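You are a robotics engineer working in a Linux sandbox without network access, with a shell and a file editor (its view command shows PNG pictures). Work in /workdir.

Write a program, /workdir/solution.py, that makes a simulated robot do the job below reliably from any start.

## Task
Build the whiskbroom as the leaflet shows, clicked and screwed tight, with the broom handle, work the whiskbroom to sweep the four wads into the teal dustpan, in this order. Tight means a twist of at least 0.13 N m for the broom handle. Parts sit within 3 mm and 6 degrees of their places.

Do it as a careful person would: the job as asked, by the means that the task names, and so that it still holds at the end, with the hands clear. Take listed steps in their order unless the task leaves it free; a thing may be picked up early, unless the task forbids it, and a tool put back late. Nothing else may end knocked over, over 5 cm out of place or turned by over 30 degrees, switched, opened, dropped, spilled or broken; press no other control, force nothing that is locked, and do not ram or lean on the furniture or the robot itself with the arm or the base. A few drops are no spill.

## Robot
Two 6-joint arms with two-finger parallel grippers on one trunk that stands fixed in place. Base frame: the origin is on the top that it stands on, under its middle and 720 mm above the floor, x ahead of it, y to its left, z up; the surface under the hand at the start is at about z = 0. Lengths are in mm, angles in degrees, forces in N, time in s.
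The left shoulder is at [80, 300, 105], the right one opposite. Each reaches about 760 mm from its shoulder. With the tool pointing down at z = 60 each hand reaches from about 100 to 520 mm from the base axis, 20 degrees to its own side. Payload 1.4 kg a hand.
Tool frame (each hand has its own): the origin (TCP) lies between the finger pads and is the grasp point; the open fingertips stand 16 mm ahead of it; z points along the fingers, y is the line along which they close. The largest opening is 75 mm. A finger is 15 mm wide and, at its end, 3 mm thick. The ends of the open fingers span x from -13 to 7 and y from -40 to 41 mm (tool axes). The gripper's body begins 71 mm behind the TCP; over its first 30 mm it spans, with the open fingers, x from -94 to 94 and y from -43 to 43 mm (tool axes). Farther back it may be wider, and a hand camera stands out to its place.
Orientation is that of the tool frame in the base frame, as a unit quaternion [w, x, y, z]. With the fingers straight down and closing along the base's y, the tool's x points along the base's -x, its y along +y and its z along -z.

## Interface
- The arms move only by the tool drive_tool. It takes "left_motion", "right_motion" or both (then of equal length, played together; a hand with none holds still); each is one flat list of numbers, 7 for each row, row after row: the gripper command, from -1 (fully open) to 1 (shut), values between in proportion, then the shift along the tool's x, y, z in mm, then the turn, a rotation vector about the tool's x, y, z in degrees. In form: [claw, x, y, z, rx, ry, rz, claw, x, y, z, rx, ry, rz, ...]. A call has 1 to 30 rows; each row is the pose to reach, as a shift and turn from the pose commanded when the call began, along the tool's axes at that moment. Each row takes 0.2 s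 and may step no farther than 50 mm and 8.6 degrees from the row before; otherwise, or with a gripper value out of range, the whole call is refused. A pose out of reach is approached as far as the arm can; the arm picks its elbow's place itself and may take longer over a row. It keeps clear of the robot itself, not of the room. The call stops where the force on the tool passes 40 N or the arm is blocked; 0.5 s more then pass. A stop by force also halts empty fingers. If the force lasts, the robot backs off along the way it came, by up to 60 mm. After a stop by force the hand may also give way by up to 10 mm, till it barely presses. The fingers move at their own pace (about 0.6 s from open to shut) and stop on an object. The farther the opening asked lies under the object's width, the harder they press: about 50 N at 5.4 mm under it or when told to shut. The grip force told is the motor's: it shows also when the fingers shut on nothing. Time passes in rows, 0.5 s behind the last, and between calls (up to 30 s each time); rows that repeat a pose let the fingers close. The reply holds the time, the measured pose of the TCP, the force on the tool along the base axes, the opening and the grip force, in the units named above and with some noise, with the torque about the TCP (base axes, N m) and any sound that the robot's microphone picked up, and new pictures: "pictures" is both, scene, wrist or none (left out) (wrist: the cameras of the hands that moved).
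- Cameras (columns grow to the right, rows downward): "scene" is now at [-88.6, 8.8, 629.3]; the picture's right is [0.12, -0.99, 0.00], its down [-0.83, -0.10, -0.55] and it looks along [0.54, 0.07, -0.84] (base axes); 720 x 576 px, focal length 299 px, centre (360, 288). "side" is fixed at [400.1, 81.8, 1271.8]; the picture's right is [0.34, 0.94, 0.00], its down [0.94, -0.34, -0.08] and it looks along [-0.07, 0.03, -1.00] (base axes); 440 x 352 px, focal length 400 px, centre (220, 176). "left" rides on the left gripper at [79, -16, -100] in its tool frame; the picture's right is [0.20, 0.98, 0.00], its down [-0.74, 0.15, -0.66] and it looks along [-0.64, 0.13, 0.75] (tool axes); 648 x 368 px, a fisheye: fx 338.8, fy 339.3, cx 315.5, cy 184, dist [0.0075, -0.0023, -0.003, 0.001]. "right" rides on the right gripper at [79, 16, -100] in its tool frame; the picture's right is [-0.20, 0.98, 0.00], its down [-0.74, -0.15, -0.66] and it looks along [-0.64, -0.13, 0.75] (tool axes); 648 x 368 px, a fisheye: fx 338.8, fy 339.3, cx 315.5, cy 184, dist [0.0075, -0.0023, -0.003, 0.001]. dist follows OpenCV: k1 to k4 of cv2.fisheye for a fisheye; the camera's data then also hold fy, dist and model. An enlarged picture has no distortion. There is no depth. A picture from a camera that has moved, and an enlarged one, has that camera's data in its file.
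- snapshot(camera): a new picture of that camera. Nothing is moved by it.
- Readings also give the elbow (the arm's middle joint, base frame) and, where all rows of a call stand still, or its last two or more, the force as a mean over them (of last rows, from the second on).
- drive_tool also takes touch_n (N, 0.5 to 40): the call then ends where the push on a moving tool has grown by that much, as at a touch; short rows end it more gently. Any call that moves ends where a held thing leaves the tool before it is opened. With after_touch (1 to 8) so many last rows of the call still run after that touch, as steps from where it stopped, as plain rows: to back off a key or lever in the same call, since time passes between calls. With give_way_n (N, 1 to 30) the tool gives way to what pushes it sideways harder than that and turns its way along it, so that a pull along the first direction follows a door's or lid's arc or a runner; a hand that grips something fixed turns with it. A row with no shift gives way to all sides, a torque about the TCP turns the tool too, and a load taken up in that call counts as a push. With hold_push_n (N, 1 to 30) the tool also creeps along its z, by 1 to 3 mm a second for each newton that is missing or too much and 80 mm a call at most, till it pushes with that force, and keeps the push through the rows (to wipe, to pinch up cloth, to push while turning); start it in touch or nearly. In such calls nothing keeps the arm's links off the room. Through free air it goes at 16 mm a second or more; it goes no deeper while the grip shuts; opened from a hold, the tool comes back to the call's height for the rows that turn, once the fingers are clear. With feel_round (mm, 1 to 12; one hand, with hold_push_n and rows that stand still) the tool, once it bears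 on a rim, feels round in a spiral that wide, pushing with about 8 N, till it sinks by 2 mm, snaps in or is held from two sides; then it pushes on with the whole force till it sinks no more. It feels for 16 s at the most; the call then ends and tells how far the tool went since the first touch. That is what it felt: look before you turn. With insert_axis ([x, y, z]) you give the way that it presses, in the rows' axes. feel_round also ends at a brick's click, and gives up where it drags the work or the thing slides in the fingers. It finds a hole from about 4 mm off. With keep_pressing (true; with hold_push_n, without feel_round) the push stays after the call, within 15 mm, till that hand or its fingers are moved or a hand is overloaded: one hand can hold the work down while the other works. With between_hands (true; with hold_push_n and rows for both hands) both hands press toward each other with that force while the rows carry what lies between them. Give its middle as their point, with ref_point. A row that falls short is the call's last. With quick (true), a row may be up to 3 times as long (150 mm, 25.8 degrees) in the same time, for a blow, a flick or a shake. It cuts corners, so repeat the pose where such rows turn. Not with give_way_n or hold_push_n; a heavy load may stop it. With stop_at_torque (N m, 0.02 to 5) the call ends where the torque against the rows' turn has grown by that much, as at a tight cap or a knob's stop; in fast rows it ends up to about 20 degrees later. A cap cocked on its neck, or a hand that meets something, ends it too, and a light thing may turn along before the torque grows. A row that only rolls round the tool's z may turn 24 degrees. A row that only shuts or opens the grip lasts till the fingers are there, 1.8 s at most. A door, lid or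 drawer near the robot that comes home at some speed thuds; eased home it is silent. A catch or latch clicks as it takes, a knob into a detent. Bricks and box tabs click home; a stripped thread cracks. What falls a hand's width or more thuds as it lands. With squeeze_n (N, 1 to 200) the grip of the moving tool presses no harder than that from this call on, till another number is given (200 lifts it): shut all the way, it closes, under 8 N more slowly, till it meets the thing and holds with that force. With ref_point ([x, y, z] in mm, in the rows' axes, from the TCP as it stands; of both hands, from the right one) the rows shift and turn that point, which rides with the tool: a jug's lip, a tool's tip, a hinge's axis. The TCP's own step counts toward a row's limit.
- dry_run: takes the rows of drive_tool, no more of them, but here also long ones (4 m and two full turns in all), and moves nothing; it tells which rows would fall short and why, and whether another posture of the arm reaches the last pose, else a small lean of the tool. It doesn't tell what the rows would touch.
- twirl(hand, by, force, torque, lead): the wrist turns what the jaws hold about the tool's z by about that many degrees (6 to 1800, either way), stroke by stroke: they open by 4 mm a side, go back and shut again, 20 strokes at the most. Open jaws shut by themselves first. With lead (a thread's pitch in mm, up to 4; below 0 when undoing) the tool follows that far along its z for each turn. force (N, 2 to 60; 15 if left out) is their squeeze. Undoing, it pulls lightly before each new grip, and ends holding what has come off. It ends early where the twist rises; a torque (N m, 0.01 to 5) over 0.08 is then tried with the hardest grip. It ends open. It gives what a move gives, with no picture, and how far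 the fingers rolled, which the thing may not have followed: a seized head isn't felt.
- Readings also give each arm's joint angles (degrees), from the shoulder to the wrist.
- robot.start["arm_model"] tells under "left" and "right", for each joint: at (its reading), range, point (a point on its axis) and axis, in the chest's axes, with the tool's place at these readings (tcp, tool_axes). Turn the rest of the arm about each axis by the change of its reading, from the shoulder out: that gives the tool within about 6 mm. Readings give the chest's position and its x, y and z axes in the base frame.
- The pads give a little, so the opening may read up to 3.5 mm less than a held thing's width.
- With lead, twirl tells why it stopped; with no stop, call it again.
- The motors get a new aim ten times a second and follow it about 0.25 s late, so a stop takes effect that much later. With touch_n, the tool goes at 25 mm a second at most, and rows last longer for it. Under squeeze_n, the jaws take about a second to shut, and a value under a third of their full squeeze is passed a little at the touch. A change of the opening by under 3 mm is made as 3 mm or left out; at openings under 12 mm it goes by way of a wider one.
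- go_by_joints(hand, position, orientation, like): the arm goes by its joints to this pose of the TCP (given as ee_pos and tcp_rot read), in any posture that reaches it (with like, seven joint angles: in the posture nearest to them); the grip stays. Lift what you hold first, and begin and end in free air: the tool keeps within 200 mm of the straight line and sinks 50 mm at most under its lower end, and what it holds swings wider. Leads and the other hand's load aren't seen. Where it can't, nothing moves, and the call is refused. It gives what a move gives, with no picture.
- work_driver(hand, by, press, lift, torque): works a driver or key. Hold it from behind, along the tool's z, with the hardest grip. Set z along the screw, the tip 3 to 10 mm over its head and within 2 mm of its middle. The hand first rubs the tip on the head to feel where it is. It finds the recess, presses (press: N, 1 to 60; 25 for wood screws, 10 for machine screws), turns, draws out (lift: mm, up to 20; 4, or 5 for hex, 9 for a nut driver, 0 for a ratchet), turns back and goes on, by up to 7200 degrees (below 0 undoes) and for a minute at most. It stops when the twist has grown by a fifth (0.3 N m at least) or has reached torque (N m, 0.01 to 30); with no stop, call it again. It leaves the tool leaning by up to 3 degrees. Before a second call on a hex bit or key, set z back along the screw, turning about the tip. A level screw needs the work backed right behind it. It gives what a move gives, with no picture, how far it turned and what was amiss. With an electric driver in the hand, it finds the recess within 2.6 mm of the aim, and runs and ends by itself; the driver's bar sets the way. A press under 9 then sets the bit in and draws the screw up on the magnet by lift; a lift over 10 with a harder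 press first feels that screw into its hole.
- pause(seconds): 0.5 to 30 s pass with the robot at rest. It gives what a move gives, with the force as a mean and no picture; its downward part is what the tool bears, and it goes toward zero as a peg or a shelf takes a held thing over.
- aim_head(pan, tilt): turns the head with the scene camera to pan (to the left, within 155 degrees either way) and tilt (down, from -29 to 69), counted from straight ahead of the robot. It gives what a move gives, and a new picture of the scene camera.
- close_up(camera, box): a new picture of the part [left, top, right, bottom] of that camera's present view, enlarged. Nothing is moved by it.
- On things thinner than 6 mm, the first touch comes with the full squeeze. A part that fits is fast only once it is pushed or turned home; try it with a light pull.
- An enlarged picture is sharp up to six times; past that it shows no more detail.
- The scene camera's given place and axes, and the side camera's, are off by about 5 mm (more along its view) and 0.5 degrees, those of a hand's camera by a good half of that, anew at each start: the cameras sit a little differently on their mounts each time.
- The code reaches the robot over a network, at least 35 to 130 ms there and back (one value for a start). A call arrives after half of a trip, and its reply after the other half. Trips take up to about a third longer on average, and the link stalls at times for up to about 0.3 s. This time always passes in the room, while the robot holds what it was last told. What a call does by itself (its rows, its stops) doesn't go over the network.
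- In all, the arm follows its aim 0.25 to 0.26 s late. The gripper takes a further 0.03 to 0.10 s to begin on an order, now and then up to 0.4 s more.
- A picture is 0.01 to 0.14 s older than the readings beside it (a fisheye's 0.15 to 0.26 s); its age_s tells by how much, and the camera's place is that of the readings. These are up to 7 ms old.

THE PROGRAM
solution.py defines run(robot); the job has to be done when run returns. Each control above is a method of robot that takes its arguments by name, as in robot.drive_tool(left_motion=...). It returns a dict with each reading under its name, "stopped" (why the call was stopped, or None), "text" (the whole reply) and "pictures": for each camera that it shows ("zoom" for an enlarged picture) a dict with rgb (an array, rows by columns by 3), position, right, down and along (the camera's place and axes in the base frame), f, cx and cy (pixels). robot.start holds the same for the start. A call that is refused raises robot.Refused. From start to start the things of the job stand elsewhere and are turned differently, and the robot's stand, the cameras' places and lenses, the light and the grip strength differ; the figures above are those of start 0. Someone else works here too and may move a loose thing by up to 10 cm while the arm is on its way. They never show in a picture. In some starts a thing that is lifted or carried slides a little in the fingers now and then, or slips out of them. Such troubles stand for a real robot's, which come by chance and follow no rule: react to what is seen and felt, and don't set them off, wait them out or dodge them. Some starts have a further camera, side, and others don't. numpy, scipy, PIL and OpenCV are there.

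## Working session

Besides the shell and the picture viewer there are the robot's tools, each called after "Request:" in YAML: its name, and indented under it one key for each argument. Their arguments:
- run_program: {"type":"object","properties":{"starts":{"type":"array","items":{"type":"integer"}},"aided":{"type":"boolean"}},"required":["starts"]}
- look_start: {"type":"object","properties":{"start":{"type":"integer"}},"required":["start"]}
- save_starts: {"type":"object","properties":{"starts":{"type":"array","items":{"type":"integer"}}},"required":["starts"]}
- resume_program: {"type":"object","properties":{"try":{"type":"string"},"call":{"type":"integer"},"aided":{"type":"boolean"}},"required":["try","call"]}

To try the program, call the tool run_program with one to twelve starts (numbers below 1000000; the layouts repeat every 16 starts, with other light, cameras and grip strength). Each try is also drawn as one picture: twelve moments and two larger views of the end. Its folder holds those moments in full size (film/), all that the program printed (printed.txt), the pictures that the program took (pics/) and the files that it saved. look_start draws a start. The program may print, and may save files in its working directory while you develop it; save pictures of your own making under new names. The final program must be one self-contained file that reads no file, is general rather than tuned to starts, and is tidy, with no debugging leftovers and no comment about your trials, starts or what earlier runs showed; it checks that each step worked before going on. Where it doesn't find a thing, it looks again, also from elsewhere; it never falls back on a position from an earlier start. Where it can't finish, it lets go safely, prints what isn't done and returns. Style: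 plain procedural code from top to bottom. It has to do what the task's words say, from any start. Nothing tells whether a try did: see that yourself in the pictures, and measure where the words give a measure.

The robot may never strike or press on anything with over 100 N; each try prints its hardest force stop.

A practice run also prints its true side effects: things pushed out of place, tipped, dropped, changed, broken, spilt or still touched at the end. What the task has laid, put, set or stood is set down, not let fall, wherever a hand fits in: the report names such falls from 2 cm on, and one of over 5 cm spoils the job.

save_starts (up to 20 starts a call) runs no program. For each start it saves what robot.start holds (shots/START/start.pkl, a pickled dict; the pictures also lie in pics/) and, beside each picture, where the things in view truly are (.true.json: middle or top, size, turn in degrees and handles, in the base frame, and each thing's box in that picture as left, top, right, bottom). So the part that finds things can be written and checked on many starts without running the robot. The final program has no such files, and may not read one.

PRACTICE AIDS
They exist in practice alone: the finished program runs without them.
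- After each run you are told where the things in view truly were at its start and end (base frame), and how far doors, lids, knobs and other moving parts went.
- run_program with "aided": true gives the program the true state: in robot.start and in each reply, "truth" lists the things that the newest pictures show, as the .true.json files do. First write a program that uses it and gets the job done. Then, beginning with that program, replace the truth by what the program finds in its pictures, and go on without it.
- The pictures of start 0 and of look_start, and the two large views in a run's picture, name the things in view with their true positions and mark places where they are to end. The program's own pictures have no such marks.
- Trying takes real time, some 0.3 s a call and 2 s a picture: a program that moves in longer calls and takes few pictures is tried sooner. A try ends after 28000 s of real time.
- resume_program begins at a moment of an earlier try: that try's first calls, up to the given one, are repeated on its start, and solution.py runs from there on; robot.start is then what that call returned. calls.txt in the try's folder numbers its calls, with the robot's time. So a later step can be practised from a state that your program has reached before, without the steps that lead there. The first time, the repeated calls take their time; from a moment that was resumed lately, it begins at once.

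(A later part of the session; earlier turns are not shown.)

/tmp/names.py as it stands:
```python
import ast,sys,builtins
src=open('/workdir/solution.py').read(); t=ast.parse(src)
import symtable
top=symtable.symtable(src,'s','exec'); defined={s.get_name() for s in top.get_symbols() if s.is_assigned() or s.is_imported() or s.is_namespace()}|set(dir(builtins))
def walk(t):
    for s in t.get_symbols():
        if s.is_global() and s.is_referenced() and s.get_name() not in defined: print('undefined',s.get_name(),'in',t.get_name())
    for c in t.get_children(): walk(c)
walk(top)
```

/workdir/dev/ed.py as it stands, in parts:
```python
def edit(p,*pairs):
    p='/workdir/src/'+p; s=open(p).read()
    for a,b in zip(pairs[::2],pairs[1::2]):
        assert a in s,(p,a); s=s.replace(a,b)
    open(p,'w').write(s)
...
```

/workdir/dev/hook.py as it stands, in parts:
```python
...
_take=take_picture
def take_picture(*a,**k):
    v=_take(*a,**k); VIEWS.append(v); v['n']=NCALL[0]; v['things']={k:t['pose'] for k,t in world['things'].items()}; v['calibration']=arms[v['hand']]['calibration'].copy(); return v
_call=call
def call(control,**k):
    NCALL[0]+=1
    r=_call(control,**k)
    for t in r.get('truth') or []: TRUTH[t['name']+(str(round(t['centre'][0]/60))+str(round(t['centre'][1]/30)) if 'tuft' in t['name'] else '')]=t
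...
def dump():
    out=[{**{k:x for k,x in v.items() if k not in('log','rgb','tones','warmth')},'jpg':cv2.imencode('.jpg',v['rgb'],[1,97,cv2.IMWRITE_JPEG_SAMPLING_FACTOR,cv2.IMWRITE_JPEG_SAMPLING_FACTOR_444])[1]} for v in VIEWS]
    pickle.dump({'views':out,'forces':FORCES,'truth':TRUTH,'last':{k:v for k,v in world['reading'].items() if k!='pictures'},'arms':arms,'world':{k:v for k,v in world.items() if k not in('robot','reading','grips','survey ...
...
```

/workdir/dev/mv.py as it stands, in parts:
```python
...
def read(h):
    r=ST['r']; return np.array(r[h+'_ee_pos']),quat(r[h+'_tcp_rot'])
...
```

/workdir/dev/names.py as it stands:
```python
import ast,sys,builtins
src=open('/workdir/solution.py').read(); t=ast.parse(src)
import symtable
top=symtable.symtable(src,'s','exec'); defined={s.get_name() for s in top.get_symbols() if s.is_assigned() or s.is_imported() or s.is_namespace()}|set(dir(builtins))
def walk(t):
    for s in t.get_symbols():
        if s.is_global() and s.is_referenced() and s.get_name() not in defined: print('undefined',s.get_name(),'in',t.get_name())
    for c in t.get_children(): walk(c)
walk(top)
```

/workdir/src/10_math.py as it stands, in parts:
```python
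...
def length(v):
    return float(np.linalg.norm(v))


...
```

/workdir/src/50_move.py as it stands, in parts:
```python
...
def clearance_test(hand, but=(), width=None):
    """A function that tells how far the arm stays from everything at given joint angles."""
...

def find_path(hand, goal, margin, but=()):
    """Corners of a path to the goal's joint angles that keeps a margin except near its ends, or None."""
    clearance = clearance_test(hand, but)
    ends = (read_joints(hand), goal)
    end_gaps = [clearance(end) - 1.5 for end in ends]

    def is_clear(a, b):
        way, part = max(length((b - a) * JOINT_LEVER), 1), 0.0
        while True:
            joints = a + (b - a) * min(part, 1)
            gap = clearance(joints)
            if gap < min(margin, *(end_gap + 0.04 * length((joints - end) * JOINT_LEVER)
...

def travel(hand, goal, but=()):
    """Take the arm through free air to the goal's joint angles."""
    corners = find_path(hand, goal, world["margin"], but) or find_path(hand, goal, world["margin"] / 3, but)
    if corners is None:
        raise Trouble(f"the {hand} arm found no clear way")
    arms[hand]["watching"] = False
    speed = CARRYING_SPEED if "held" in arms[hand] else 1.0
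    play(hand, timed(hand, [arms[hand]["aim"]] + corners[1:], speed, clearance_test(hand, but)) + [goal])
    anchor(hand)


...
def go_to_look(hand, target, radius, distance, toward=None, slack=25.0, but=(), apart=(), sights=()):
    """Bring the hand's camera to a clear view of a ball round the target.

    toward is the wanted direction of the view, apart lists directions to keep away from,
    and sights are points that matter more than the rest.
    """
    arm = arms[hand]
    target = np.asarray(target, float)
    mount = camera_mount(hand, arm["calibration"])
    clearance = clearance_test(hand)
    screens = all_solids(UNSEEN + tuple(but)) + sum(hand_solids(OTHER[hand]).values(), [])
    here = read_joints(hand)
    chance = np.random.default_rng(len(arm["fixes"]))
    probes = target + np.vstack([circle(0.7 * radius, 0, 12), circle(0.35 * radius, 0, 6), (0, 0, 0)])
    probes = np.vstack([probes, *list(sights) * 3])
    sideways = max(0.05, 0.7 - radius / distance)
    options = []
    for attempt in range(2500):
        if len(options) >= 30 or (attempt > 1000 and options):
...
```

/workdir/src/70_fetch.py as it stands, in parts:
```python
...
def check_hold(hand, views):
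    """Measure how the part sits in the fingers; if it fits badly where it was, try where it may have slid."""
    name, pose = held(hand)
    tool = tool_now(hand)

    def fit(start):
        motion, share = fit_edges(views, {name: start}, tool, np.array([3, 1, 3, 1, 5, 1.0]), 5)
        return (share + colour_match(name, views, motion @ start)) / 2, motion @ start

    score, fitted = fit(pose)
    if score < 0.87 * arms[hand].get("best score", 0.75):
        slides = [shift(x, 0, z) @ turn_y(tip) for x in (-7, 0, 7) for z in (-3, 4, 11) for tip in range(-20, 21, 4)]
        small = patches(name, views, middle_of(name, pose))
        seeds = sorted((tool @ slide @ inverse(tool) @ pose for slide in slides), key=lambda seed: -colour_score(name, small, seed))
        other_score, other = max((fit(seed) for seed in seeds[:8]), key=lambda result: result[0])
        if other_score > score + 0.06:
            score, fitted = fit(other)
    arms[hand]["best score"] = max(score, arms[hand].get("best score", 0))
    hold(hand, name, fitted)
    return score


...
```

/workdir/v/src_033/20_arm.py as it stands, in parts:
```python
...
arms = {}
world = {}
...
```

```bash
cd /workdir && cat src/80_sweep.py src/90_run.py
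```

```text
# ---------------------------------------------------------------- sweeping
# Strokes are planned from above in the dustpan's frame, with places as complex numbers.

SWEEPING_PLACE = np.array([10, 480, 12.0])
SWEEPING_SIGHTS = {"left": ((0.35, 0, -1), (0.7, -0.5, -1), (0.5, 0.6, -1), (0.1, -0.3, -1), (0, 0.4, -1), (0.9, 0, -1)),
                   "right": ((0.2, 0.8, -1), (0.7, 0.9, -1), (-0.2, 0.8, -1), (0.3, 0.5, -1))}
WAD_RADIUS = 16
TOUCHING = 6 + WAD_RADIUS
DEEPEST = 56
TIP_HEIGHT = 4


def find_wad(name, views):
    """Note where the pictures show a wad; tells whether they do."""
    colour = PARTS[name]["colours"][0]
    world["things"].pop(name, None)
    grid = np.moveaxis(np.mgrid[-340:340:4, -260:320:4], 0, -1) + SWEEPING_PLACE[:2]
    points = np.c_[grid.reshape(-1, 2), ground_level(grid).ravel() + 15]
    some = np.flatnonzero(sum(likeness(view, colour, points) > 0 for view in views))
    votes = np.zeros(len(points))
    votes[some] = sum(evidence(view, name, colour, points[some]) for view in views) if len(some) else 0
    votes = cv2.GaussianBlur(votes.clip(0).reshape(grid.shape[:2]), (0, 0), 2).ravel()
    if votes.max() < 0.4:
        return False
    near = (np.linalg.norm(points - points[votes.argmax()], axis=1) < 20) & (votes > 0.7 * votes.max())
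    put_part(name, shift(np.average(points[near], axis=0, weights=votes[near]) - (0, 0, 15)))
    return True


def find_dustpan(views):
    if "dustpan" in world["things"]:
        pose = world["things"].pop("dustpan")["pose"]
        pose, share = refit("dustpan", views, pose)
        if share > 0.3 and colour_match("dustpan", views, pose) > 0.7:
            put_part("dustpan", pose)
            return True
    find_parts(["dustpan"], views, SWEEPING_PLACE + (60, 0, 0), 280)
    return "dustpan" in world["things"]


def survey_wads(hand):
    """Look at the sweeping place from one side after another; tells whether the dustpan and all wads were found."""
    sights = [pose_of(name)[:3, 3] + 15 * UP for name in WADS if name in world["things"]]
    if "dustpan" in world["things"]:
        sights += list(carry(pose_of("dustpan"), [(x, y, 15) for x in (20, 70, LIP) for y in (-70, 0, 70)]))
    middle = np.mean(sights + [SWEEPING_PLACE] * 5, 0)
    put_thing("dustpan's space", [block((-220, 330), (320, 720), (0, 80))])
    views, found = [], False
    for toward in SWEEPING_SIGHTS[hand]:
        try:
            if views or not arms[hand]["watching"]:
                go_to_look(hand, middle, 260, 350, toward, slack=15, but=["dustpan", *WADS], sights=sights)
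        except Trouble as trouble:
            print(trouble)
            continue
        views.append(study_from_here(hand, middle, 260))
        found = (hand == "right" or len(views) > 1) and all([find_dustpan(views)] + [find_wad(name, views) for name in WADS])
        if found:
            break
    del world["things"]["dustpan's space"]
    arms[hand]["watching"] = found and hand == "right"
    return found


def flat(points):
    return points[..., 0] + 1j * points[..., 1]


def wad_places():
    return flat(carry(inverse(pose_of("dustpan")), [pose_of(name)[:3, 3] for name in WADS]))


def work_left(places):
    """For each wad 0 if it is in the dustpan, else 1 and more the farther it is from the way in."""
    x, y = places.real, np.abs(places.imag)
    outside = (y > PAN_INSIDE - 15) & (x > CREST) | (y > PAN_INSIDE) | (x < 0)
    way = 1 + (y - 35).clip(0) / 80 + (x - 250).clip(0) / 200 + outside * (LIP + 45 - x).clip(0) / 50
    return np.where(~outside & (x < CREST - 12), 0, way)


def random_strokes(places, count, chance):
    """Strokes that begin behind a wad; most end in the dustpan. Gives the bristles' middles and headings."""
    wad = chance.choice(places[work_left(places) > 0], count)
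    home = chance.random(count) < 0.6
    gate = np.minimum(wad.real + 20, LIP + chance.uniform(5, 90, count)) + 1j * chance.normal(0, 14, count)
    first = np.where(home, np.angle(wad - gate + 40) + np.pi + chance.normal(0, 0.3, count), chance.uniform(0, 2 * np.pi, count))
    start = wad - np.exp(1j * first) * (chance.uniform(38, 60, count) + 1j * chance.uniform(-55, 55, count))
    way = chance.uniform(50, 200, count) * np.exp(1j * (first + chance.normal(0, 0.25, count)))
    middle = np.where(home, gate, start + way / 2)
    end = np.where(home, DEEPEST + 6, start + way)
    last = np.where(home, np.pi, first + chance.normal(0, 0.3, count))
    share = np.where(home, chance.uniform(0.5, 1, count), 0.5)
    spread = np.array([np.interp(np.linspace(0, 2, 33), (0, 1, 2), row) for row in np.eye(3)])
    return (np.c_[start, middle, end] @ spread, np.c_[first, first + share * (last - first), last] @ spread)


def push_wads(middles, headings, places):
    """The work that is likely to be left after each stroke; it is infinite if a wad would be landed on or jammed."""
    wads = np.tile(places, (len(middles), 1))
    doubt, lost = np.full(wads.shape, 5.0), np.zeros(wads.shape, bool)
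    turns = np.exp(1j * headings)[..., None]
    was = (wads - middles[:, :1]) / turns[:, 0]
    bad = (np.abs(was.real) < TOUCHING + 10) & (np.abs(was.imag) < BRISTLE_REACH + WAD_RADIUS + 8)
    for i in range(1, middles.shape[1]):
        now = (wads - middles[:, i, None]) / turns[:, i]
        touched = (now.real < TOUCHING) & (was.real > 0) & (np.abs(now.imag) < BRISTLE_REACH + WAD_RADIUS) & ~lost
        doubt += touched * (0.4 * np.abs(now.imag - was.imag) + 0.05 * (TOUCHING - now.real))
        lost |= touched & (np.abs(now.imag) + doubt > BRISTLE_REACH) & (work_left(wads) > 0)
        was = np.where(touched & ~lost, TOUCHING + 0.5j * (now.imag + was.imag), now)
        wads = middles[:, i, None] + was * turns[:, i]
        x, y = wads.real, np.abs(wads.imag)
        within = (x > 0) & (y < PAN_INSIDE - (WAD_RADIUS + doubt / 2) * (x > CREST))
        bad |= touched & ~within & (np.abs(x - LIP / 2 + 10) < LIP / 2 + 15) & (y < PAN_INSIDE + WAD_RADIUS + doubt / 2)
    left = (work_left(wads) + 0.3 * lost + 0.004 * doubt).sum(1)
    return np.where(bad.any(1), np.inf, left), wads


def broom_poses(middles, headings):
    """The poses of the broom along strokes: upright, with its tips just over the table, the mat or the ramp."""
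    pan = pose_of("dustpan")
    places = middles[..., None] + np.exp(1j * headings)[..., None] * (8 + 1j * np.linspace(-1, 1, 5) * (BRISTLE_REACH + 6))
    ramp = np.interp(places.real, (CREST, LIP, LIP + 25), (9.6, 2.5, 0)) * (np.abs(places.imag) < 100) * (places.real > 0)
    ground = ground_level(carry(pan, np.stack([places.real, places.imag, 0 * ramp], -1)))
    poses = np.tile(np.eye(4), middles.shape + (1, 1))
    poses[..., :3, 3] = np.stack([middles.real, middles.imag, np.maximum(ramp, ground).max(-1) + TIP_HEIGHT], -1)
    poses[..., :2, :2] = np.stack([np.stack([np.cos(headings), -np.sin(headings)], -1),
                                   np.stack([np.sin(headings), np.cos(headings)], -1)], -2)
    return pan @ poses


def plan_stroke(grip):
    """The broom's poses along the stroke that does most, for the tool at grip on the broom; None if none helps."""
    places = wad_places()
    chance = np.random.default_rng(world["searches"])
    middles, headings = random_strokes(places, 12000, chance)
    left, ends = push_wads(middles, headings, places)
    hopeful = np.flatnonzero(left < work_left(places).sum())
    poses = broom_poses(middles[hopeful], headings[hopeful])
    ends = carry(pose_of("dustpan"), np.stack([ends.real, ends.imag, 0 * ends.real + 6], -1))[hopeful]
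    room = gaps(all_solids(WADS + ["table", "dustpan"]), ends.reshape(-1, 3)).reshape(-1, len(WADS))
    crowded = ((room < WAD_RADIUS + 5) & (np.abs(flat(ends) - flat(np.array([pose_of(name)[:3, 3] for name in WADS]))) > 1)).any(1)
    reach = np.array([joint_room(rough_joints("left", poses @ twin @ grip)).min(1) for twin in world["grips"]["broom"]["twins"]])
    costs = left[hopeful] + 0.4 / reach.max(0).clip(0.1, 15) + poses[..., 2, 3].mean(1) / 30
    costs[crowded | (reach.max(0) < 3) | (poses[..., 2, 3].max(1) > 15)] = np.inf
    clearance = clearance_test("left", WADS + ["table", "mat"])
    for i in np.argsort(costs)[:150]:
        stroke = poses[i] @ world["grips"]["broom"]["twins"][reach[:, i].argmax()]
        tried = [stroke[-1], *stroke[::2], shift(0, 0, 45) @ stroke[0], shift(0, 0, 45) @ stroke[-1]]
        joints = (joints_for("left", pose @ grip) for pose in tried)
        if costs[i] < np.inf and all(step is not None and clearance(step) > 4.5 for step in joints):
            return stroke
    return None


def sweep_once(stroke):
    """Come down behind the wads, push them along a stroke and lift the broom off them."""
    travel("left", joints_along("left", [tool_for("left", shift(0, 0, 45) @ stroke[0])])[0])
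    rest("left")
    check_hold("left", [take_picture("left", carry(held_pose("left"), (0, 0, 120)), 110)])
    glide("left", tool_for("left", stroke[0]), 7)
    tools = [tool_for("left", pose) for pose in stroke]
    follow("left", [pose for a, b in zip(tools, tools[1:]) for pose in poses_between(a, b, 9)] + tools[-1:] * 2)
    back = 8 * unit(stroke[-4][:3, 3] - stroke[-1][:3, 3]) * (1, 1, 0)
    follow("left", poses_between(tools[-1], shift(back + 8 * UP) @ tools[-1], 6)
           + poses_between(shift(back + 8 * UP) @ tools[-1], shift(0, 0, 45) @ tools[-1], 10))


def stand_back():
    """Hold the broom beside the sweeping place, out of the right camera's sight."""
    clearance = clearance_test("left")
    for x, y in ((-170, 590), (-120, 640), (-60, 660)):
        for yaw in (50, 230, 25, 205, 75, 255):
            joints = joints_for("left", tool_for("left", shift(x, y, 70) @ turn_z(yaw)), 5)
            if joints is not None and clearance(joints) > world["margin"]:
                return travel("left", joints)
    raise Trouble("no place was found to hold the broom aside")


def move_dustpan():
    """Set the dustpan down beyond the wads that are still out, with its mouth toward them."""
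    wads = np.array([pose_of(name)[:3, 3] for name, left in zip(WADS, work_left(wad_places())) if left])
    others = all_solids(["dustpan", "table"] + [name for name, left in zip(WADS, work_left(wad_places())) if not left])
    points = skin(PAN, 15)
    for toward in (0, 15, -15, 30, -30, 45, 60):
        along = carry(turn_z(-toward), wads)
        for gap, aside in ((55, 0), (55, 30), (55, -30), (55, 60), (90, 0), (90, 50), (90, 100)):
            pose = turn_z(toward) @ shift(along[:, 0].max() + gap + LIP, along[:, 1].mean() + aside, 0) @ turn_z(180)
            if gaps(others, carry(pose, points)).min() > 10 and effort("left", "dustpan", station(pose)) < np.inf:
                return set_down("left", fetch("left", "dustpan", station(pose)))
    raise Trouble("no place was found for the dustpan")


def take_broom():
    """Take the broom by its handle so that the hand can work it all over the sweeping place."""
    middle = shift(*SWEEPING_PLACE[:2], 70)
    ends = [middle @ shift(x, 0, 0) @ turn_z(yaw) @ inverse(middle) for x, yaw in ((-150, 15), (100, -15), (100, 40))]
    fetch("left", "broom", station(middle, *ends))


def faces_wads():
    """Whether the wads that are still out lie before the dustpan's mouth."""
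    places = wad_places()
    return abs(np.angle(places[work_left(places) > 0].mean() - CREST, deg=True)) < 55


def sweep_with_broom():
    """Sweep stroke by stroke while the right camera watches, until no stroke is left that would help."""
    for _ in range(10):
        stroke = plan_stroke(inverse(arms["left"]["held"][1]))
        if stroke is None:
            park("right")
            stroke = plan_stroke(inverse(arms["left"]["held"][1]))
        world["stuck"] = stroke is None
        if stroke is None:
            return
        sweep_once(stroke)
        stand_back()
        if not survey_wads("right") or not work_left(wad_places()).any():
            return


def sweep_wads():
    """Sweep until a look with the empty hand shows all wads in the dustpan."""
    for _ in range(6):
        park("right")
        if "held" in arms["left"]:
            put_aside("left")
        if "broom" not in world["things"]:
            search("broom")
            park("right")
        set_jaws("left", 75)
        if not survey_wads("left"):
            raise Trouble("the dustpan and the four wads were not all found")
        if not work_left(wad_places()).any():
            return
        if world.pop("stuck", False) or not faces_wads():
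            move_dustpan()
        else:
            take_broom()
            sweep_with_broom()
    raise Trouble("not all wads went into the dustpan")


# ---------------------------------------------------------------- the job


def get_clear(hand):
    """After a trouble, note what has slipped from the fingers and take the hand out of tight places."""
    arm = arms[hand]
    rest(hand)
    arm["watching"] = False
    if "held" in arm:
        name, pose = held(hand)
        if opening(hand) < arm["gripped"] - 4:
            note_release(hand, pose)
            del world["things"][name]
            world["put on"] = None
        elif name == world["put on"]:
            release(hand, pose)
        elif length(pose[:2, 3]) < 90:
            clear = sum(JOINTS[name][:2]) + 24 if name in JOINTS else 115
            glide(hand, shift(0, 0, max(0, clear - pose[2, 3])) @ tool_now(hand), 4)
    elif arm["claw"] > 0.9 and opening(hand) > 3:
        set_jaws(hand, opening(hand) + 20)
        glide(hand, tool_now(hand) @ shift(0, 0, -35), 6)
    if clearance_test(hand)(read_joints(hand)) < 3 and "held" not in arm:
        glide(hand, backed(tool_now(hand)), 6)


def persist(step, *arguments):
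    """Try a step again after troubles; a part that gives trouble twice in one grip is put down and taken anew."""
    for attempt in range(7):
        try:
            for hand in SIDE if attempt else ():
                get_clear(hand)
                if "held" in arms[hand]:
                    arms[hand]["troubles"] += 1
                    if arms[hand]["troubles"] % 2 == 0:
                        put_aside(hand)
            return step(*arguments)
        except Trouble as trouble:
            print(trouble)
    raise Trouble("giving up after seven attempts")


def withdraw():
    """Put down whatever is still held and park both arms."""
    for hand in SIDE:
        for _ in range(2):
            try:
                get_clear(hand)
                if "held" in arms[hand]:
                    put_aside(hand)
                park(hand)
                break
            except Trouble as trouble:
                print(trouble)


def finish_broom():
    """From here on the built parts count as one thing that stands in the jig."""
    for name in world["built"]:
        del world["things"][name]
    put_part("broom", BROOM_IN_JIG)
    world["in holder"].add("broom")
    world["built"], world["put on"] = [], None


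def get_ready():
    """Calibrate both arms on the kit and find the loose parts."""
    rise()
    persist(find_kit, "left")
    persist(park, "left")
    persist(find_kit, "right")
    persist(find_loose_parts)
    for name in LOOSE:
        if name not in world["things"]:
            persist(search, name)


def run(robot):
    begin(robot)
    undone = ["fitting the " + name for name in ORDER] + ["sweeping"]
    try:
        get_ready()
        for name in ORDER:
            persist(add_part, name)
            undone.pop(0)
        finish_broom()
        persist(sweep_wads)
        undone.pop(0)
    except Trouble as trouble:
        print(trouble)
    withdraw()
    print("Not done: " + ", ".join(undone) if undone else "The broom is built and all four wads are in the dustpan.")
```

```bash
cd /workdir && cat dev/q9.py && cat dev/lib.py && cat dev/o1.py && cat dev/o2.py && cat dev/ck.py && cat dev/p8.py && ls runs
```

```text
exec(open('dev/q6.py').read().split("if __name__")[0])
r=np.random.default_rng(0); S={}
def held(h): return S['name'],S['pose']
def tool_now(h): return S['tool']
def hold(h,n,p): S['out']=p
for run in sys.argv[1:]:
    V=load(run); last=None; cnt=0
    for a,b in zip(V,V[1:]):
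        if not('held' in a and 'held' in b and b['n']==a['n']+1): continue
        tool=setup(a); name,pose=a['held']; cnt=cnt+1 if name==last else 0; last=name
        if cnt>(30 if '115' in run else 2) or '115' in run and cnt%3: continue
        views=[revive(dict(a)),revive(dict(b))]; R=[]; t=time.time()
        for k in range(4):
            start=tool@shift(*(r.normal(size=3)*(1.5,.3,1)*(1,1,2,3)[k]))@turn_y(r.normal()*(1,1.2,4,8)[k])@inverse(tool)@pose if k else pose
            S.update(name=name,pose=start,tool=tool); arms[a['hand']].pop('best score',0); sc=check_hold(a['hand'],views); R.append(np.r_[S['out'][:3,3],sc])
        R=np.array(R); print(run[-3:],a['n'],name[-6:],pose[:3,3].round(1),'d',(R[0,:3]-pose[:3,3]).round(1),R[:,3],'err',np.linalg.norm(R[1:,:2]-R[0,:2],axis=1).round(1),'%.1fs'%((time.time()-t)/4),flush=True)
import sys,pickle,glob,json,time,os
import numpy as np
np.set_printoptions(precision=2,suppress=True,linewidth=170)
for _f in sorted(glob.glob('/workdir/src/*.py')): exec(compile(open(_f).read(),_f,'exec'))
exec(open('/workdir/dev/draw.py').read())
exec(open('dev/p8.py').read().split("if __name__")[0])
# slot order
for run in ():
    load_ck(run,'ready'); 
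    for h in SIDE: set_joints(h,PARKED[h])
    out=[]
    for name in ORDER[:6]:
        t=time.time()
        try:
            tool,w,pose,at=plan_move('left',name,station(pose_of(name),shift(0,0,45)),seat_station(name))
            out.append(f"{name} {tf(tool)} w{w} {at} {time.time()-t:.1f}s")
        except Trouble as e: out.append(str(e))
        put_part(name,shift(0,SLOTS[SLOT_OF[name]],16.7))
    print(run,out,flush=True)
# dustpan
for s in ():
    set_layout(s); print(s,pose_of('dustpan')[:3,3],heading(pose_of('dustpan')[:3,0]),faces_wads(),flush=True)
    def fetch(hand,name,goal):
        tool,w,pose,at=plan_move(hand,name,station(pose_of(name),shift(0,0,45)),goal); print('  ',tf(tool),at,pose[:3,3],heading(pose[:3,0])); 
        return goal['pose']
    def set_down(hand,pose): put_part('dustpan',pose)
    t=time.time()
    try: move_dustpan()
    except Trouble as e: print(e)
    print('  ',time.time()-t,faces_wads(),simulate(hold_broom(-5,63)),flush=True)
# lay broom
for s in range(16):
    set_layout(s); [world['things'].pop(w) for w in WADS]; hold_broom(*[(-5,63),(15,69),(30,57)][s%3]); arms['left']['taken from']=[]
    def set_down(hand,pose): print('lay',pose[:3,3].round(),round(heading(pose[:3,2])),tf(tool_for(hand,pose)))
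    try: put_aside('left')
    except Trouble as e: print(e,len(spare_stations('broom')))
exec(open('dev/p8.py').read().split("if __name__")[0])
for s in range(16):
    set_layout(s); put_part('broom',BROOM_IN_JIG); o=''
    def fetch(hand,name,goal):
        global G,o
        tool,w,pose,at=plan_move(hand,name,station(pose_of(name),shift(0,0,100 if name=='broom' else 45)),goal); o+=f' {name} {tf(tool)} {at}'; G=inverse(pose_of(name))@tool
        return goal['pose']
    def set_down(hand,pose):
        global o
        if 'held' in arms['left']: o+=f' lay {pose[:3,3].round()} {round(heading(pose[:3,2]))} {tf(tool_for(hand,pose))}'; note_release('left',pose)
        else: put_part('dustpan',pose)
    try:
        if not faces_wads(): move_dustpan()
        take_broom(); del world['things']['broom']; arms['left']['held']='broom',inverse(G); arms['left']['load']=balls(carry(inverse(G),skin(BROOM,9)),0); set_joints('left',PARKED['left'],20)
        o+=simulate(G); arms['left']['taken from']=[]; put_aside('left'); take_broom()
    except Trouble as e: o+=str(e)
    print(s,o,flush=True)
exec(open('/workdir/dev/lib.py').read())
from scipy.spatial.transform import Rotation as Rot
def set_joints(h,j,w=40):
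    T=links(h,j)[-1]; world['reading'].update({h+'_ee_pos':T[:3,3],h+'_tcp_rot':Rot.from_matrix(T[:3,:3]).as_quat()[[3,0,1,2]],h+'_width':w}); arms[h]['aim']=np.array(j,float)
def load_ck(run,name):
    n,done,a,w,t=pickle.load(open(glob.glob(f'/workdir/runs/{run}*/ck_{name}.pkl')[0],'rb'))
    arms.clear(); arms.update(a); world.clear(); world.update(w); world['reading']={'t':0}
    for h in SIDE: set_joints(h,arms[h]['aim'])
    if 'GRIPS_' not in globals(): globals()['GRIPS_']=all_grips()
    world['grips']=GRIPS_
    return t
def tf(T): return 'h%.0f l%.0f %s'%(heading(T[:3,2]),angle_between(T[:3,2],-UP),'lo' if T[2,0]<0 else 'hi')
exec(open('dev/ck.py').read())
LAY=pickle.load(open('v/lay.pkl','rb'))
def set_layout(s):
    load_ck('027_start100','cap'); T=LAY[s]; b=T['bristle bar']; K=inverse(shift(*b['centre'][:2],0)@turn_z(wrap(b['yaw']+90,180)))
    for h in SIDE:
        c=arms[h]['calibration']; c[:6]=change_between(np.eye(4),K); c[OFFSET]=0; set_joints(h,PARKED[h])
    put_room('left')
    for k in ("dustpan's space","leaflet's space",'leaflet',*world['built']): world['things'].pop(k,0)
    t=T['teal dustpan']; put_part('dustpan',K@shift(*t['centre'][:2],0)@turn_z(t['yaw']))
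    o=np.array(T['orange tissue wad']['centre'])
    for n,d in zip(WADS,((0,0,0),(-85,-5,0),(-5,75,0),(-90,75,0))):
        k=n.replace('amber','orange').replace(' ',' tissue '); c=T[k]['centre'] if k in T else o+d
        put_part(n,K@shift(*c[:2],0))
    return K
def hold_broom(h0,L):
    G=leaning((0,0,170),h0,L)@shift(0,0,-6); arms['left']['held']='broom',inverse(G); arms['left']['load']=balls(carry(inverse(G),skin(BROOM,9)),0); set_joints('left',PARKED['left'],20); return G
def simulate(G):
    out=''
    for k in range(8):
        w=wad_places()
        if work_left(w).sum()==0: return out+' DONE'
        t=time.time(); S=plan_stroke(G)
        if S is None: return out+' NONE %s'%w.round()
        R=inverse(pose_of('dustpan'))@S; m=flat(R[:,:3,3]); h=np.unwrap(np.angle(flat(R[:,:3,0])))
        if ((m[1]-m[0])/np.exp(1j*h[0])).real<0: h+=np.pi
        _,e=push_wads(m[None],h[None],w)
        for n,p in zip(WADS,e[0]): put_part(n,pose_of('dustpan')@shift(p.real,p.imag,0))
        out+=' [%d in, %.1fs]'%((work_left(e[0])==0).sum(),time.time()-t)
    return out+' MANY'
if __name__=='__main__':
  for h0,L in ((20,66),(5,66)):
    for s in range(16):
        set_layout(s); G=hold_broom(h0,L); print(h0,s,'jig room',round(min(joint_room(rough_joints('left',shift(0,0,z)@BROOM_IN_JIG@G)) for z in (0,100))),simulate(G))
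002_start0
004_start3
005_start1
006_start23
006_start7
007_start0
007_start10
007_start11
007_start3
007_start4
007_start6
007_start8
007_start9
008_start4
008_start8
008_start9
009_start1
009_start10
009_start3
010_start1
011_start1
012_start1
013_start1
014_start1
014_start8
015_start0
015_start1
015_start2
015_start3
015_start4
015_start5
015_start6
015_start7
016_start1
017_start1
018_start1
019_start1
020_start1
021_start1
022_start1
023_start1
024_start1
025_start1
026_start100
026_start101
026_start103
026_start105
026_start106
026_start96
026_start98
026_start99
027_start100
027_start101
027_start105
027_start106
027_start96
027_start98
027_start99
028_start100
029_start100
030_start100
031_start0
031_start13
031_start3
032_start100
033_start112
033_start115
033_start121
033_start122
033_start123
033_start125
034_start0
035_start0
```

```bash
cd /workdir && cat > /tmp/ed1.py <<'EOF'
exec(open('dev/ed.py').read())
edit('src/70_fetch.py','''    score, fitted = fit(pose)
    if score < 0.87 * arms[hand].get("best score", 0.75):''','''    score, fitted = fit(pose)
    if length(fitted[:3, 3] - pose[:3, 3]) > 2.5:
        score, fitted = fit(fitted)
    if score < 0.95 * arms[hand].get("best score", 1):''')
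edit('src/50_move.py','def travel(hand, goal, but=()):','def travel(hand, goal):',
 'find_path(hand, goal, world["margin"], but) or find_path(hand, goal, world["margin"] / 3, but)','find_path(hand, goal, world["margin"]) or find_path(hand, goal, world["margin"] / 3)',
 'speed, clearance_test(hand, but)) + [goal])','speed, clearance_test(hand)) + [goal])',
 'def find_path(hand, goal, margin, but=()):','def find_path(hand, goal, margin):',
 '''    clearance = clearance_test(hand, but)
    ends = (read''','''    clearance = clearance_test(hand)
    ends = (read''')
edit('dev/hook.py',"v=_take(*a,**k); VIEWS.append(v); v['n']=NCALL[0];","""v=_take(*a,**k); VIEWS.append(v); v['n']=NCALL[0]
    v['jpg']=cv2.imencode('.jpg',v['rgb'],[1,97,cv2.IMWRITE_JPEG_SAMPLING_FACTOR,cv2.IMWRITE_JPEG_SAMPLING_FACTOR_444])[1]
    if len(VIEWS)>16 and not any(VIEWS[-17] is s for s in world.get('survey',[])):
        for key in('log','rgb','tones','warmth'): VIEWS[-17].pop(key,None)
   """,
"""out=[{**{k:x for k,x in v.items() if k not in('log','rgb','tones','warmth')},'jpg':cv2.imencode('.jpg',v['rgb'],[1,97,cv2.IMWRITE_JPEG_SAMPLING_FACTOR,cv2.IMWRITE_JPEG_SAMPLING_FACTOR_444])[1]} for v in VIEWS]""",
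"""out=[{k:x for k,x in v.items() if k not in('log','rgb','tones','warmth')} for v in VIEWS]""")
EOF
python /tmp/ed1.py; sed -n 6,14p dev/hook.py; cat dev/q6.py; timeout 500 python dev/q9.py 027_start96 033_start112 033_start115
```

```text
_take=take_picture
def take_picture(*a,**k):
    v=_take(*a,**k); VIEWS.append(v); v['n']=NCALL[0]; v['things']={k:t['pose'] for k,t in world['things'].items()}; v['calibration']=arms[v['hand']]['calibration'].copy(); return v
_call=call
def call(control,**k):
    NCALL[0]+=1
    r=_call(control,**k)
    for t in r.get('truth') or []: TRUTH[t['name']+(str(round(t['centre'][0]/60))+str(round(t['centre'][1]/30)) if 'tuft' in t['name'] else '')]=t
    for key in r:
exec(open('dev/lib.py').read())
def pairs(run):
    V=load(run); out=[]
    for a,b in zip(V,V[1:]):
        if 'held' in a and 'held' in b and b['n']==a['n']+1 and a['held'][0] in TUFTS: out.append((a,b))
    return out
def setup(a):
    world['things']={}; world['last seen']={}
    put_thing('mat',[MAT]); put_thing('posts',POSTS); put_thing('holders',HOLDER_BLOCKS)
    for n,p in a['things'].items():
        if n in PARTS: put_part(n,p)
    return tool_in_state(a['hand'],a['state'],a['calibration'])
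if __name__=='__main__':
  r=np.random.default_rng(0)
  for run in sys.argv[1:]:
    for a,b in pairs(run):
        tool=setup(a); name,pose=a['held']; views=[revive(dict(a)),revive(dict(b))]; R=[]
        for k in range(4):
            start=tool@shift(*(r.normal(size=3)*(1.5,.3,1)))@turn_y(r.normal()*1.2)@inverse(tool)@pose if k else pose
            m,share=fit_edges(views,{name:start},tool,np.array([3,1,3,1,5,1.]),6); R.append(np.r_[(m@start)[:3,3],share,colour_match(name,views,m@start)])
        R=np.array(R); print(run[-3:],a['n'],name[-1],pose[:3,3].round(1),'new',R[0],'spread',np.ptp(R,axis=0)[:3].round(1),'own',round(colour_match(name,views[:1],pose),2),round(colour_match(name,views[1:],pose),2),flush=True)
t96 69 tuft 1 [  2.5  10.7 119.8] d [-0.   0.1  0.1] [0.83 0.76 0.78 0.81] err [0.4 0.3 0.2] 0.1s
t96 75 tuft 1 [ -0.3  12.7 103.8] d [0.1 0.1 0.6] [0.79 0.8  0.7  0.71] err [0.  3.4 3.4] 0.1s
t96 99 tuft 4 [  0.7 -65.6 120.4] d [-0.1  0.1  0.1] [0.75 0.72 0.76 0.73] err [0.  0.2 0.3] 0.1s
t96 104 tuft 4 [ -0.2 -63.7 101.9] d [ 0.3  0.2 -0.1] [0.81 0.76 0.71 0.77] err [0.1 1.6 0.1] 0.4s
t96 129 tuft 2 [  1.5  37.3 119. ] d [-0.1  0.2  0. ] [0.82 0.83 0.81 0.7 ] err [0.1 0.2 2.5] 0.1s
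t96 136 tuft 2 [  0.5  38.9 101.3] d [-0.5 -0.3  0.3] [0.75 0.75 0.77 0.77] err [0.1 0.  0. ] 0.7s
t96 162 tuft 5 [  3.9 -41.5 122.4] d [0.1 0.2 0.1] [0.73 0.74 0.73 0.73] err [1.4 0.1 0.8] 0.7s
t96 169 tuft 5 [  3.9 -44.8 112.8] d [ 0.1  0.5 -0.4] [0.81 0.79 0.67 0.83] err [0.2 4.2 0.1] 0.4s
t96 175 tuft 5 [  6.5 -41.9 106.4] d [0.8 0.1 0.3] [0.67 0.69 0.65 0.69] err [0.1 3.6 1.6] 0.4s
112 70 tuft 1 [  2.3  11.4 125.4] d [-0.4  0.1  0.3] [0.88 0.86 0.86 0.88] err [0.  0.1 0.1] 0.7s
112 77 tuft 1 [  0.6  12.8 118.2] d [-0.5  0.1 -0.1] [0.84 0.84 0.85 0.85] err [0.1 0.  0. ] 0.1s
112 80 tuft 1 [ 0.5 12.2 94.3] d [-0.3  0.1  0.6] [0.78 0.8  0.79 0.79] err [0.1 0.1 0.1] 0.8s
112 104 tuft 4 [  2.1 -14.  127.8] d [-0.3  0.   0.3] [0.87 0.88 0.86 0.88] err [0.  0.1 0.1] 0.4s
112 111 tuft 4 [ -0.7 -11.6 113.6] d [-0.3  0.   1. ] [0.8  0.84 0.84 0.85] err [0.1 0.  0.1] 0.4s
112 117 tuft 4 [  0.4 -12.9 117.1] d [-0.5 -0.   0. ] [0.85 0.82 0.86 0.84] err [0. 0. 0.] 0.1s
112 145 tuft 2 [  1.7  36.8 125.8] d [-0.6 -0.  -0.6] [0.78 0.82 0.83 0.82] err [0.1 0.1 0.2] 0.6s
112 151 tuft 2 [ -0.6  37.  117.8] d [-0.5  0.2  0.7] [0.83 0.8  0.8  0.84] err [0.2 0.  0. ] 0.4s
112 157 tuft 2 [ -0.4  38.9 116.1] d [-0.4  0.1  0.5] [0.79 0.77 0.78 0.66] err [0.1 0.2 4.1] 0.4s
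112 184 tuft 5 [  2.8 -41.8 126.8] d [-0.6 -0.1  0.3] [0.88 0.81 0.84 0.67] err [0.1 0.1 4.9] 0.1s
112 189 tuft 5 [ -0.8 -38.9 117.2] d [-0.5  0.   0.4] [0.84 0.84 0.84 0.83] err [0.1 0.1 0.1] 0.7s
112 192 tuft 5 [ -0.2 -38.6  93.9] d [-0.3 -0.1  0.5] [0.77 0.78 0.77 0.77] err [0.  0.1 0.2] 0.5s
112 216 tuft 6 [ -0.5 -67.8 127.9] d [-0.5  0.1  0.4] [0.88 0.88 0.87 0.87] err [0. 0. 0.] 0.4s
112 223 tuft 6 [ -1.3 -63.2 115.9] d [-0.5  0.   0.4] [0.82 0.83 0.85 0.84] err [0.  0.  0.1] 0.4s
112 229 tuft 6 [ -0.4 -64.1 118.4] d [-0.5  0.1  0.4] [0.84 0.83 0.85 0.84] err [0.  0.  0.2] 0.4s
115 69 tuft 1 [  1.1  12.3 126.8] d [ 0.9  0.1 -0.4] [0.83 0.8  0.7  0.85] err [0.  4.1 0. ] 0.4s
115 103 tuft 4 [  1.6 -15.1 126.3] d [-0.6 -0.1  0.4] [0.84 0.83 0.81 0.83] err [0.1 0.1 0. ] 0.1s
115 118 tuft 4 [  0.3 -12.3 117.4] d [ 3.   0.7 -1. ] [0.81 0.83 0.68 0.84] err [0.  3.7 0.1] 0.4s
115 131 tuft 4 [ -0.3 -12.7 116.7] d [ 2.9  0.5 -1. ] [0.82 0.82 0.84 0.82] err [0.1 0.3 0.2] 0.4s
115 144 tuft 4 [ -0.3 -13.8 100.9] d [ 2.8  0.1 -0.1] [0.73 0.8  0.66 0.78] err [0.5 0.6 0.4] 0.1s
115 169 tuft 4 [ -0.7 -13.5 116.3] d [-3.   1.1  1.7] [0.65 0.75 0.74 0.75] err [2.4 2.3 2.4] 0.8s
115 182 tuft 4 [  0.3 -12.6  98.6] d [-6.1 -0.6  3.2] [0.75 0.77 0.73 0.72] err [0.1 0.9 0.7] 1.6s
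115 198 tuft 4 [  1.  -11.7  98.7] d [-5.5 -0.6  3.4] [0.76 0.75 0.76 0.73] err [0.6 0.6 0.8] 1.6s
115 213 tuft 4 [  0.5 -14.  115.6] d [-6.2  0.6  3.3] [0.76 0.77 0.76 0.78] err [0.3 0.1 0.1] 1.4s
115 224 tuft 4 [  0.5 -11.5  98.3] d [-5.4 -0.7  3.4] [0.68 0.69 0.77 0.8 ] err [2.1 2.7 2.7] 1.5sTraceback (most recent call last):
  File "/tmp/ed1.py", line 2, in <module>
    edit('src/70_fetch.py','''    score, fitted = fit(pose)
    ~~~~^^^^^^^^^^^^^^^^^^^^^^^^^^^^^^^^^^^^^^^^^^^^^^^^^^^
        if score < 0.87 * arms[hand].get("best score", 0.75):''','''    score, fitted = fit(pose)
        ^^^^^^^^^^^^^^^^^^^^^^^^^^^^^^^^^^^^^^^^^^^^^^^^^^^^^^^^^^^^^^^^^^^^^^^^^^^^^^^^^^^^^^^^^
        if length(fitted[:3, 3] - pose[:3, 3]) > 2.5:
        ^^^^^^^^^^^^^^^^^^^^^^^^^^^^^^^^^^^^^^^^^^^^^
            score, fitted = fit(fitted)
            ^^^^^^^^^^^^^^^^^^^^^^^^^^^
        if score < 0.95 * arms[hand].get("best score", 1):''')
        ^^^^^^^^^^^^^^^^^^^^^^^^^^^^^^^^^^^^^^^^^^^^^^^^^^^^^^
  File "<string>", line 2, in edit
FileNotFoundError: [Errno 2] No such file or directory: '/workdir/src/src/70_fetch.py'
```

```bash
cd /workdir && timeout 560 python dev/o2.py
```

```text
Traceback (most recent call last):
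  File "/workdir/dev/o2.py", line 13, in <module>
    if not faces_wads(): move_dustpan()
                         ~~~~~~~~~~~~^^
  File "/workdir/src/80_sweep.py", line 189, in move_dustpan
    return set_down("left", fetch("left", "dustpan", station(pose)))
                            ~~~~~^^^^^^^^^^^^^^^^^^^^^^^^^^^^^^^^^^
  File "/workdir/dev/o2.py", line 6, in fetch
    tool,w,pose,at=plan_move(hand,name,station(pose_of(name),shift(0,0,100 if name=='broom' else 45)),goal); o+=f' {name} {tf(tool)} {at}'; G=inverse(pose_of(name))@tool
    ^^^^^^^^^^^^^^
ValueError: too many values to unpack (expected 4)
```

```bash
cd /workdir && cat dev/ed.py && sed -i "s#edit('src/#edit('#; s#edit('dev/hook.py'#edit('../dev/hook.py'#" /tmp/ed1.py && python /tmp/ed1.py && sed -i 's/tool,w,pose,at=plan_move/tool,w,pose,at,_=plan_move/' dev/o1.py dev/o2.py && sed -n 6,14p dev/hook.py && (timeout 560 python dev/o2.py > /tmp/o2.txt 2>&1 &) ; timeout 500 python dev/q9.py 027_start96 033_start112 033_start115; sleep 100; cat /tmp/o2.txt
```

```text
def edit(p,*pairs):
    p='/workdir/src/'+p; s=open(p).read()
    for a,b in zip(pairs[::2],pairs[1::2]):
        assert a in s,(p,a); s=s.replace(a,b)
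    open(p,'w').write(s)
def between(p,a,b,new):
    p='/workdir/src/'+p; s=open(p).read(); i=s.index(a); j=s.index(b,i) if b else len(s); open(p,'w').write(s[:i]+new+s[j:])
_take=take_picture
def take_picture(*a,**k):
    v=_take(*a,**k); VIEWS.append(v); v['n']=NCALL[0]
    v['jpg']=cv2.imencode('.jpg',v['rgb'],[1,97,cv2.IMWRITE_JPEG_SAMPLING_FACTOR,cv2.IMWRITE_JPEG_SAMPLING_FACTOR_444])[1]
    if len(VIEWS)>16 and not any(VIEWS[-17] is s for s in world.get('survey',[])):
        for key in('log','rgb','tones','warmth'): VIEWS[-17].pop(key,None)
    v['things']={k:t['pose'] for k,t in world['things'].items()}; v['calibration']=arms[v['hand']]['calibration'].copy(); return v
_call=call
def call(control,**k):
t96 69 tuft 1 [  2.5  10.7 119.8] d [-0.   0.1  0.1] [0.83 0.76 0.81 0.86] err [0.4 0.1 0.1] 1.5s
t96 75 tuft 1 [ -0.3  12.7 103.8] d [0.1 0.1 0.6] [0.79 0.75 0.73 0.76] err [0.  0.1 0.1] 1.7s
t96 99 tuft 4 [  0.7 -65.6 120.4] d [-0.1  0.1  0.1] [0.75 0.72 0.76 0.76] err [0.  0.2 0.2] 1.7s
t96 104 tuft 4 [ -0.2 -63.7 101.9] d [ 0.3  0.2 -0.1] [0.81 0.76 0.79 0.77] err [0.1 0.2 0.1] 1.6s
t96 129 tuft 2 [  1.5  37.3 119. ] d [-0.1  0.2  0. ] [0.82 0.83 0.8  0.86] err [0.1 0.3 0.1] 1.3s
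t96 136 tuft 2 [  0.5  38.9 101.3] d [-0.5 -0.3  0.3] [0.75 0.74 0.77 0.77] err [0.1 0.  0. ] 1.4s
t96 162 tuft 5 [  3.9 -41.5 122.4] d [0.1 0.2 0.1] [0.73 0.73 0.73 0.73] err [0.2 0.1 0.8] 1.4s
t96 169 tuft 5 [  3.9 -44.8 112.8] d [ 0.1  0.5 -0.4] [0.81 0.79 0.75 0.83] err [0.2 2.  0.1] 1.3s
t96 175 tuft 5 [  6.5 -41.9 106.4] d [0.8 0.1 0.3] [0.67 0.69 0.65 0.69] err [0.1 3.6 1.6] 1.3s
112 70 tuft 1 [  2.3  11.4 125.4] d [-0.4  0.1  0.3] [0.88 0.86 0.86 0.88] err [0.1 0.1 0.1] 1.3s
112 77 tuft 1 [  0.6  12.8 118.2] d [-0.5  0.1 -0.1] [0.84 0.84 0.87 0.86] err [0.1 0.1 0.1] 1.3s
112 80 tuft 1 [ 0.5 12.2 94.3] d [-0.3  0.1  0.6] [0.78 0.8  0.79 0.79] err [0.1 0.1 0.1] 1.6s
112 104 tuft 4 [  2.1 -14.  127.8] d [-0.3  0.   0.3] [0.87 0.88 0.86 0.88] err [0.  0.1 0.1] 1.2s
112 111 tuft 4 [ -0.7 -11.6 113.6] d [-0.3  0.   1. ] [0.8  0.87 0.84 0.85] err [0.1 0.  0.1] 1.3s
112 117 tuft 4 [  0.4 -12.9 117.1] d [-0.5 -0.   0. ] [0.85 0.82 0.83 0.83] err [0. 0. 0.] 1.2s
112 145 tuft 2 [  1.7  36.8 125.8] d [-0.6  0.1  2.9] [0.85 0.82 0.83 0.82] err [0.2 0.2 0.1] 1.2s
112 151 tuft 2 [ -0.6  37.  117.8] d [-0.5  0.2  0.7] [0.83 0.83 0.8  0.84] err [0.1 0.  0. ] 1.2s
112 157 tuft 2 [ -0.4  38.9 116.1] d [-0.4  0.1  0.5] [0.79 0.77 0.78 0.78] err [0.1 0.2 0.2] 1.3s
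112 184 tuft 5 [  2.8 -41.8 126.8] d [-0.6 -0.1  0.3] [0.88 0.86 0.87 0.85] err [0.  0.1 0.1] 1.4s
112 189 tuft 5 [ -0.8 -38.9 117.2] d [-0.5  0.   0.4] [0.84 0.84 0.84 0.83] err [0.1 0.1 0.1] 1.4s
112 192 tuft 5 [ -0.2 -38.6  93.9] d [-0.3 -0.1  0.5] [0.77 0.78 0.77 0.79] err [0.  0.1 0. ] 1.5s
112 216 tuft 6 [ -0.5 -67.8 127.9] d [-0.5  0.1  0.4] [0.88 0.87 0.87 0.85] err [0. 0. 0.] 1.4s
112 223 tuft 6 [ -1.3 -63.2 115.9] d [-0.5  0.   0.4] [0.82 0.83 0.85 0.84] err [0.  0.  0.1] 1.3s
112 229 tuft 6 [ -0.4 -64.1 118.4] d [-0.5  0.1  0.4] [0.84 0.84 0.84 0.84] err [0.  0.  0.2] 1.3s
115 69 tuft 1 [  1.1  12.3 126.8] d [ 0.9  0.1 -0.4] [0.83 0.84 0.84 0.85] err [0. 0. 0.] 1.4s
115 103 tuft 4 [  1.6 -15.1 126.3] d [-0.6 -0.1  0.4] [0.84 0.83 0.84 0.83] err [0.  0.1 0.1] 1.5s
115 118 tuft 4 [  0.3 -12.3 117.4] d [ 2.9  0.6 -1. ] [0.82 0.84 0.82 0.84] err [0.  0.2 0. ] 1.6s
115 131 tuft 4 [ -0.3 -12.7 116.7] d [ 2.8  0.3 -1.1] [0.82 0.85 0.84 0.82] err [0.1 0.  0.1] 1.6s
115 144 tuft 4 [ -0.3 -13.8 100.9] d [3.3 0.2 0.5] [0.8  0.8  0.82 0.81] err [0.1 0.1 0.1] 1.5s
115 169 tuft 4 [ -0.7 -13.5 116.3] d [-5.3  0.6  2.7] [0.77 0.83 0.64 0.75] err [0.3 6.1 0.2] 1.4s
115 182 tuft 4 [  0.3 -12.6  98.6] d [-6.1 -0.6  3.2] [0.75 0.77 0.73 0.72] err [0.1 0.9 0.7] 1.6s
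115 198 tuft 4 [  1.  -11.7  98.7] d [-5.5 -0.6  3.4] [0.76 0.74 0.76 0.73] err [1.2 0.6 0.8] 1.6s
115 213 tuft 4 [  0.5 -14.  115.6] d [-6.2  0.6  3.3] [0.76 0.77 0.76 0.78] err [0.3 0.1 0.1] 1.5s
115 224 tuft 4 [  0.5 -11.5  98.3] d [-5.4 -0.7  3.4] [0.68 0.63 0.77 0.8 ] err [2.8 2.7 2.7] 1.6s
0  dustpan h89 l42 lo True broom h5 l63 lo True [4 in, 0.8s] DONE lay [-221. -134.   24.] 60 h-130 l27 hi broom h-120 l27 hi True
1  broom h5 l63 lo True [4 in, 0.7s] DONE lay [-221. -134.   24.] 60 h-130 l27 hi broom h-120 l27 hi True
2  broom h5 l63 lo True [4 in, 0.8s] DONE lay [-221. -134.   24.] 60 h-130 l27 hi broom h-120 l27 hi True
3  dustpan h-31 l38 lo True broom h10 l63 lo True [4 in, 0.8s] DONE lay [-221. -134.   24.] 60 h-139 l29 hi broom h-120 l27 hi True
4  broom h-5 l63 lo True [3 in, 1.0s] [4 in, 2.1s] DONE lay [-221. -134.   24.] 60 h-110 l27 hi broom h-120 l27 hi True
5  broom h5 l63 lo True [4 in, 0.6s] DONE lay [-221. -134.   24.] 60 h-130 l27 hi broom h-120 l27 hi True
6  broom h5 l63 lo True [4 in, 0.9s] DONE lay [-221. -134.   24.] 60 h-130 l27 hi broom h-120 l27 hi True
7  broom h5 l63 lo True [3 in, 0.7s] [4 in, 1.1s] DONE lay [-221. -134.   24.] 60 h-130 l27 hi broom h-120 l27 hi True
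8  broom h10 l63 lo True [3 in, 0.8s] [4 in, 1.1s] DONE lay [-221. -134.   24.] 60 h-139 l29 hi broom h-120 l21 hi True
9  broom h5 l63 lo True [4 in, 0.7s] DONE lay [-221. -134.   24.] 60 h-130 l27 hi broom h-120 l27 hi True
10  broom h5 l63 lo True [3 in, 0.7s] [4 in, 1.1s] DONE lay [-221. -134.   24.] 60 h-130 l27 hi broom h-120 l27 hi True
11  broom h5 l63 lo True [4 in, 0.8s] DONE lay [-221. -134.   24.] 60 h-130 l27 hi broom h-120 l27 hi True
12  broom h5 l63 lo True [4 in, 0.7s] DONE lay [-221. -134.   24.] 60 h-130 l27 hi broom h-120 l27 hi True
13  dustpan h95 l48 lo True broom h0 l63 lo True [4 in, 0.7s] DONE lay [-221. -134.   24.] 60 h-120 l27 hi broom h-120 l27 hi True
14  broom h0 l63 lo True [4 in, 0.8s] DONE lay [-221. -134.   24.] 60 h-120 l27 hi broom h-120 l27 hi True
15  broom h5 l63 lo True [4 in, 0.7s] DONE lay [-221. -134.   24.] 60 h-130 l27 hi broom h-120 l27 hi True
```

```bash
cd /workdir && ./mk e10 && python dev/names.py; free -m
```

```text
               total        used        free      shared  buff/cache   available
Mem:            3984         370        3445          13         395        3614
Swap:              0           0           0
```

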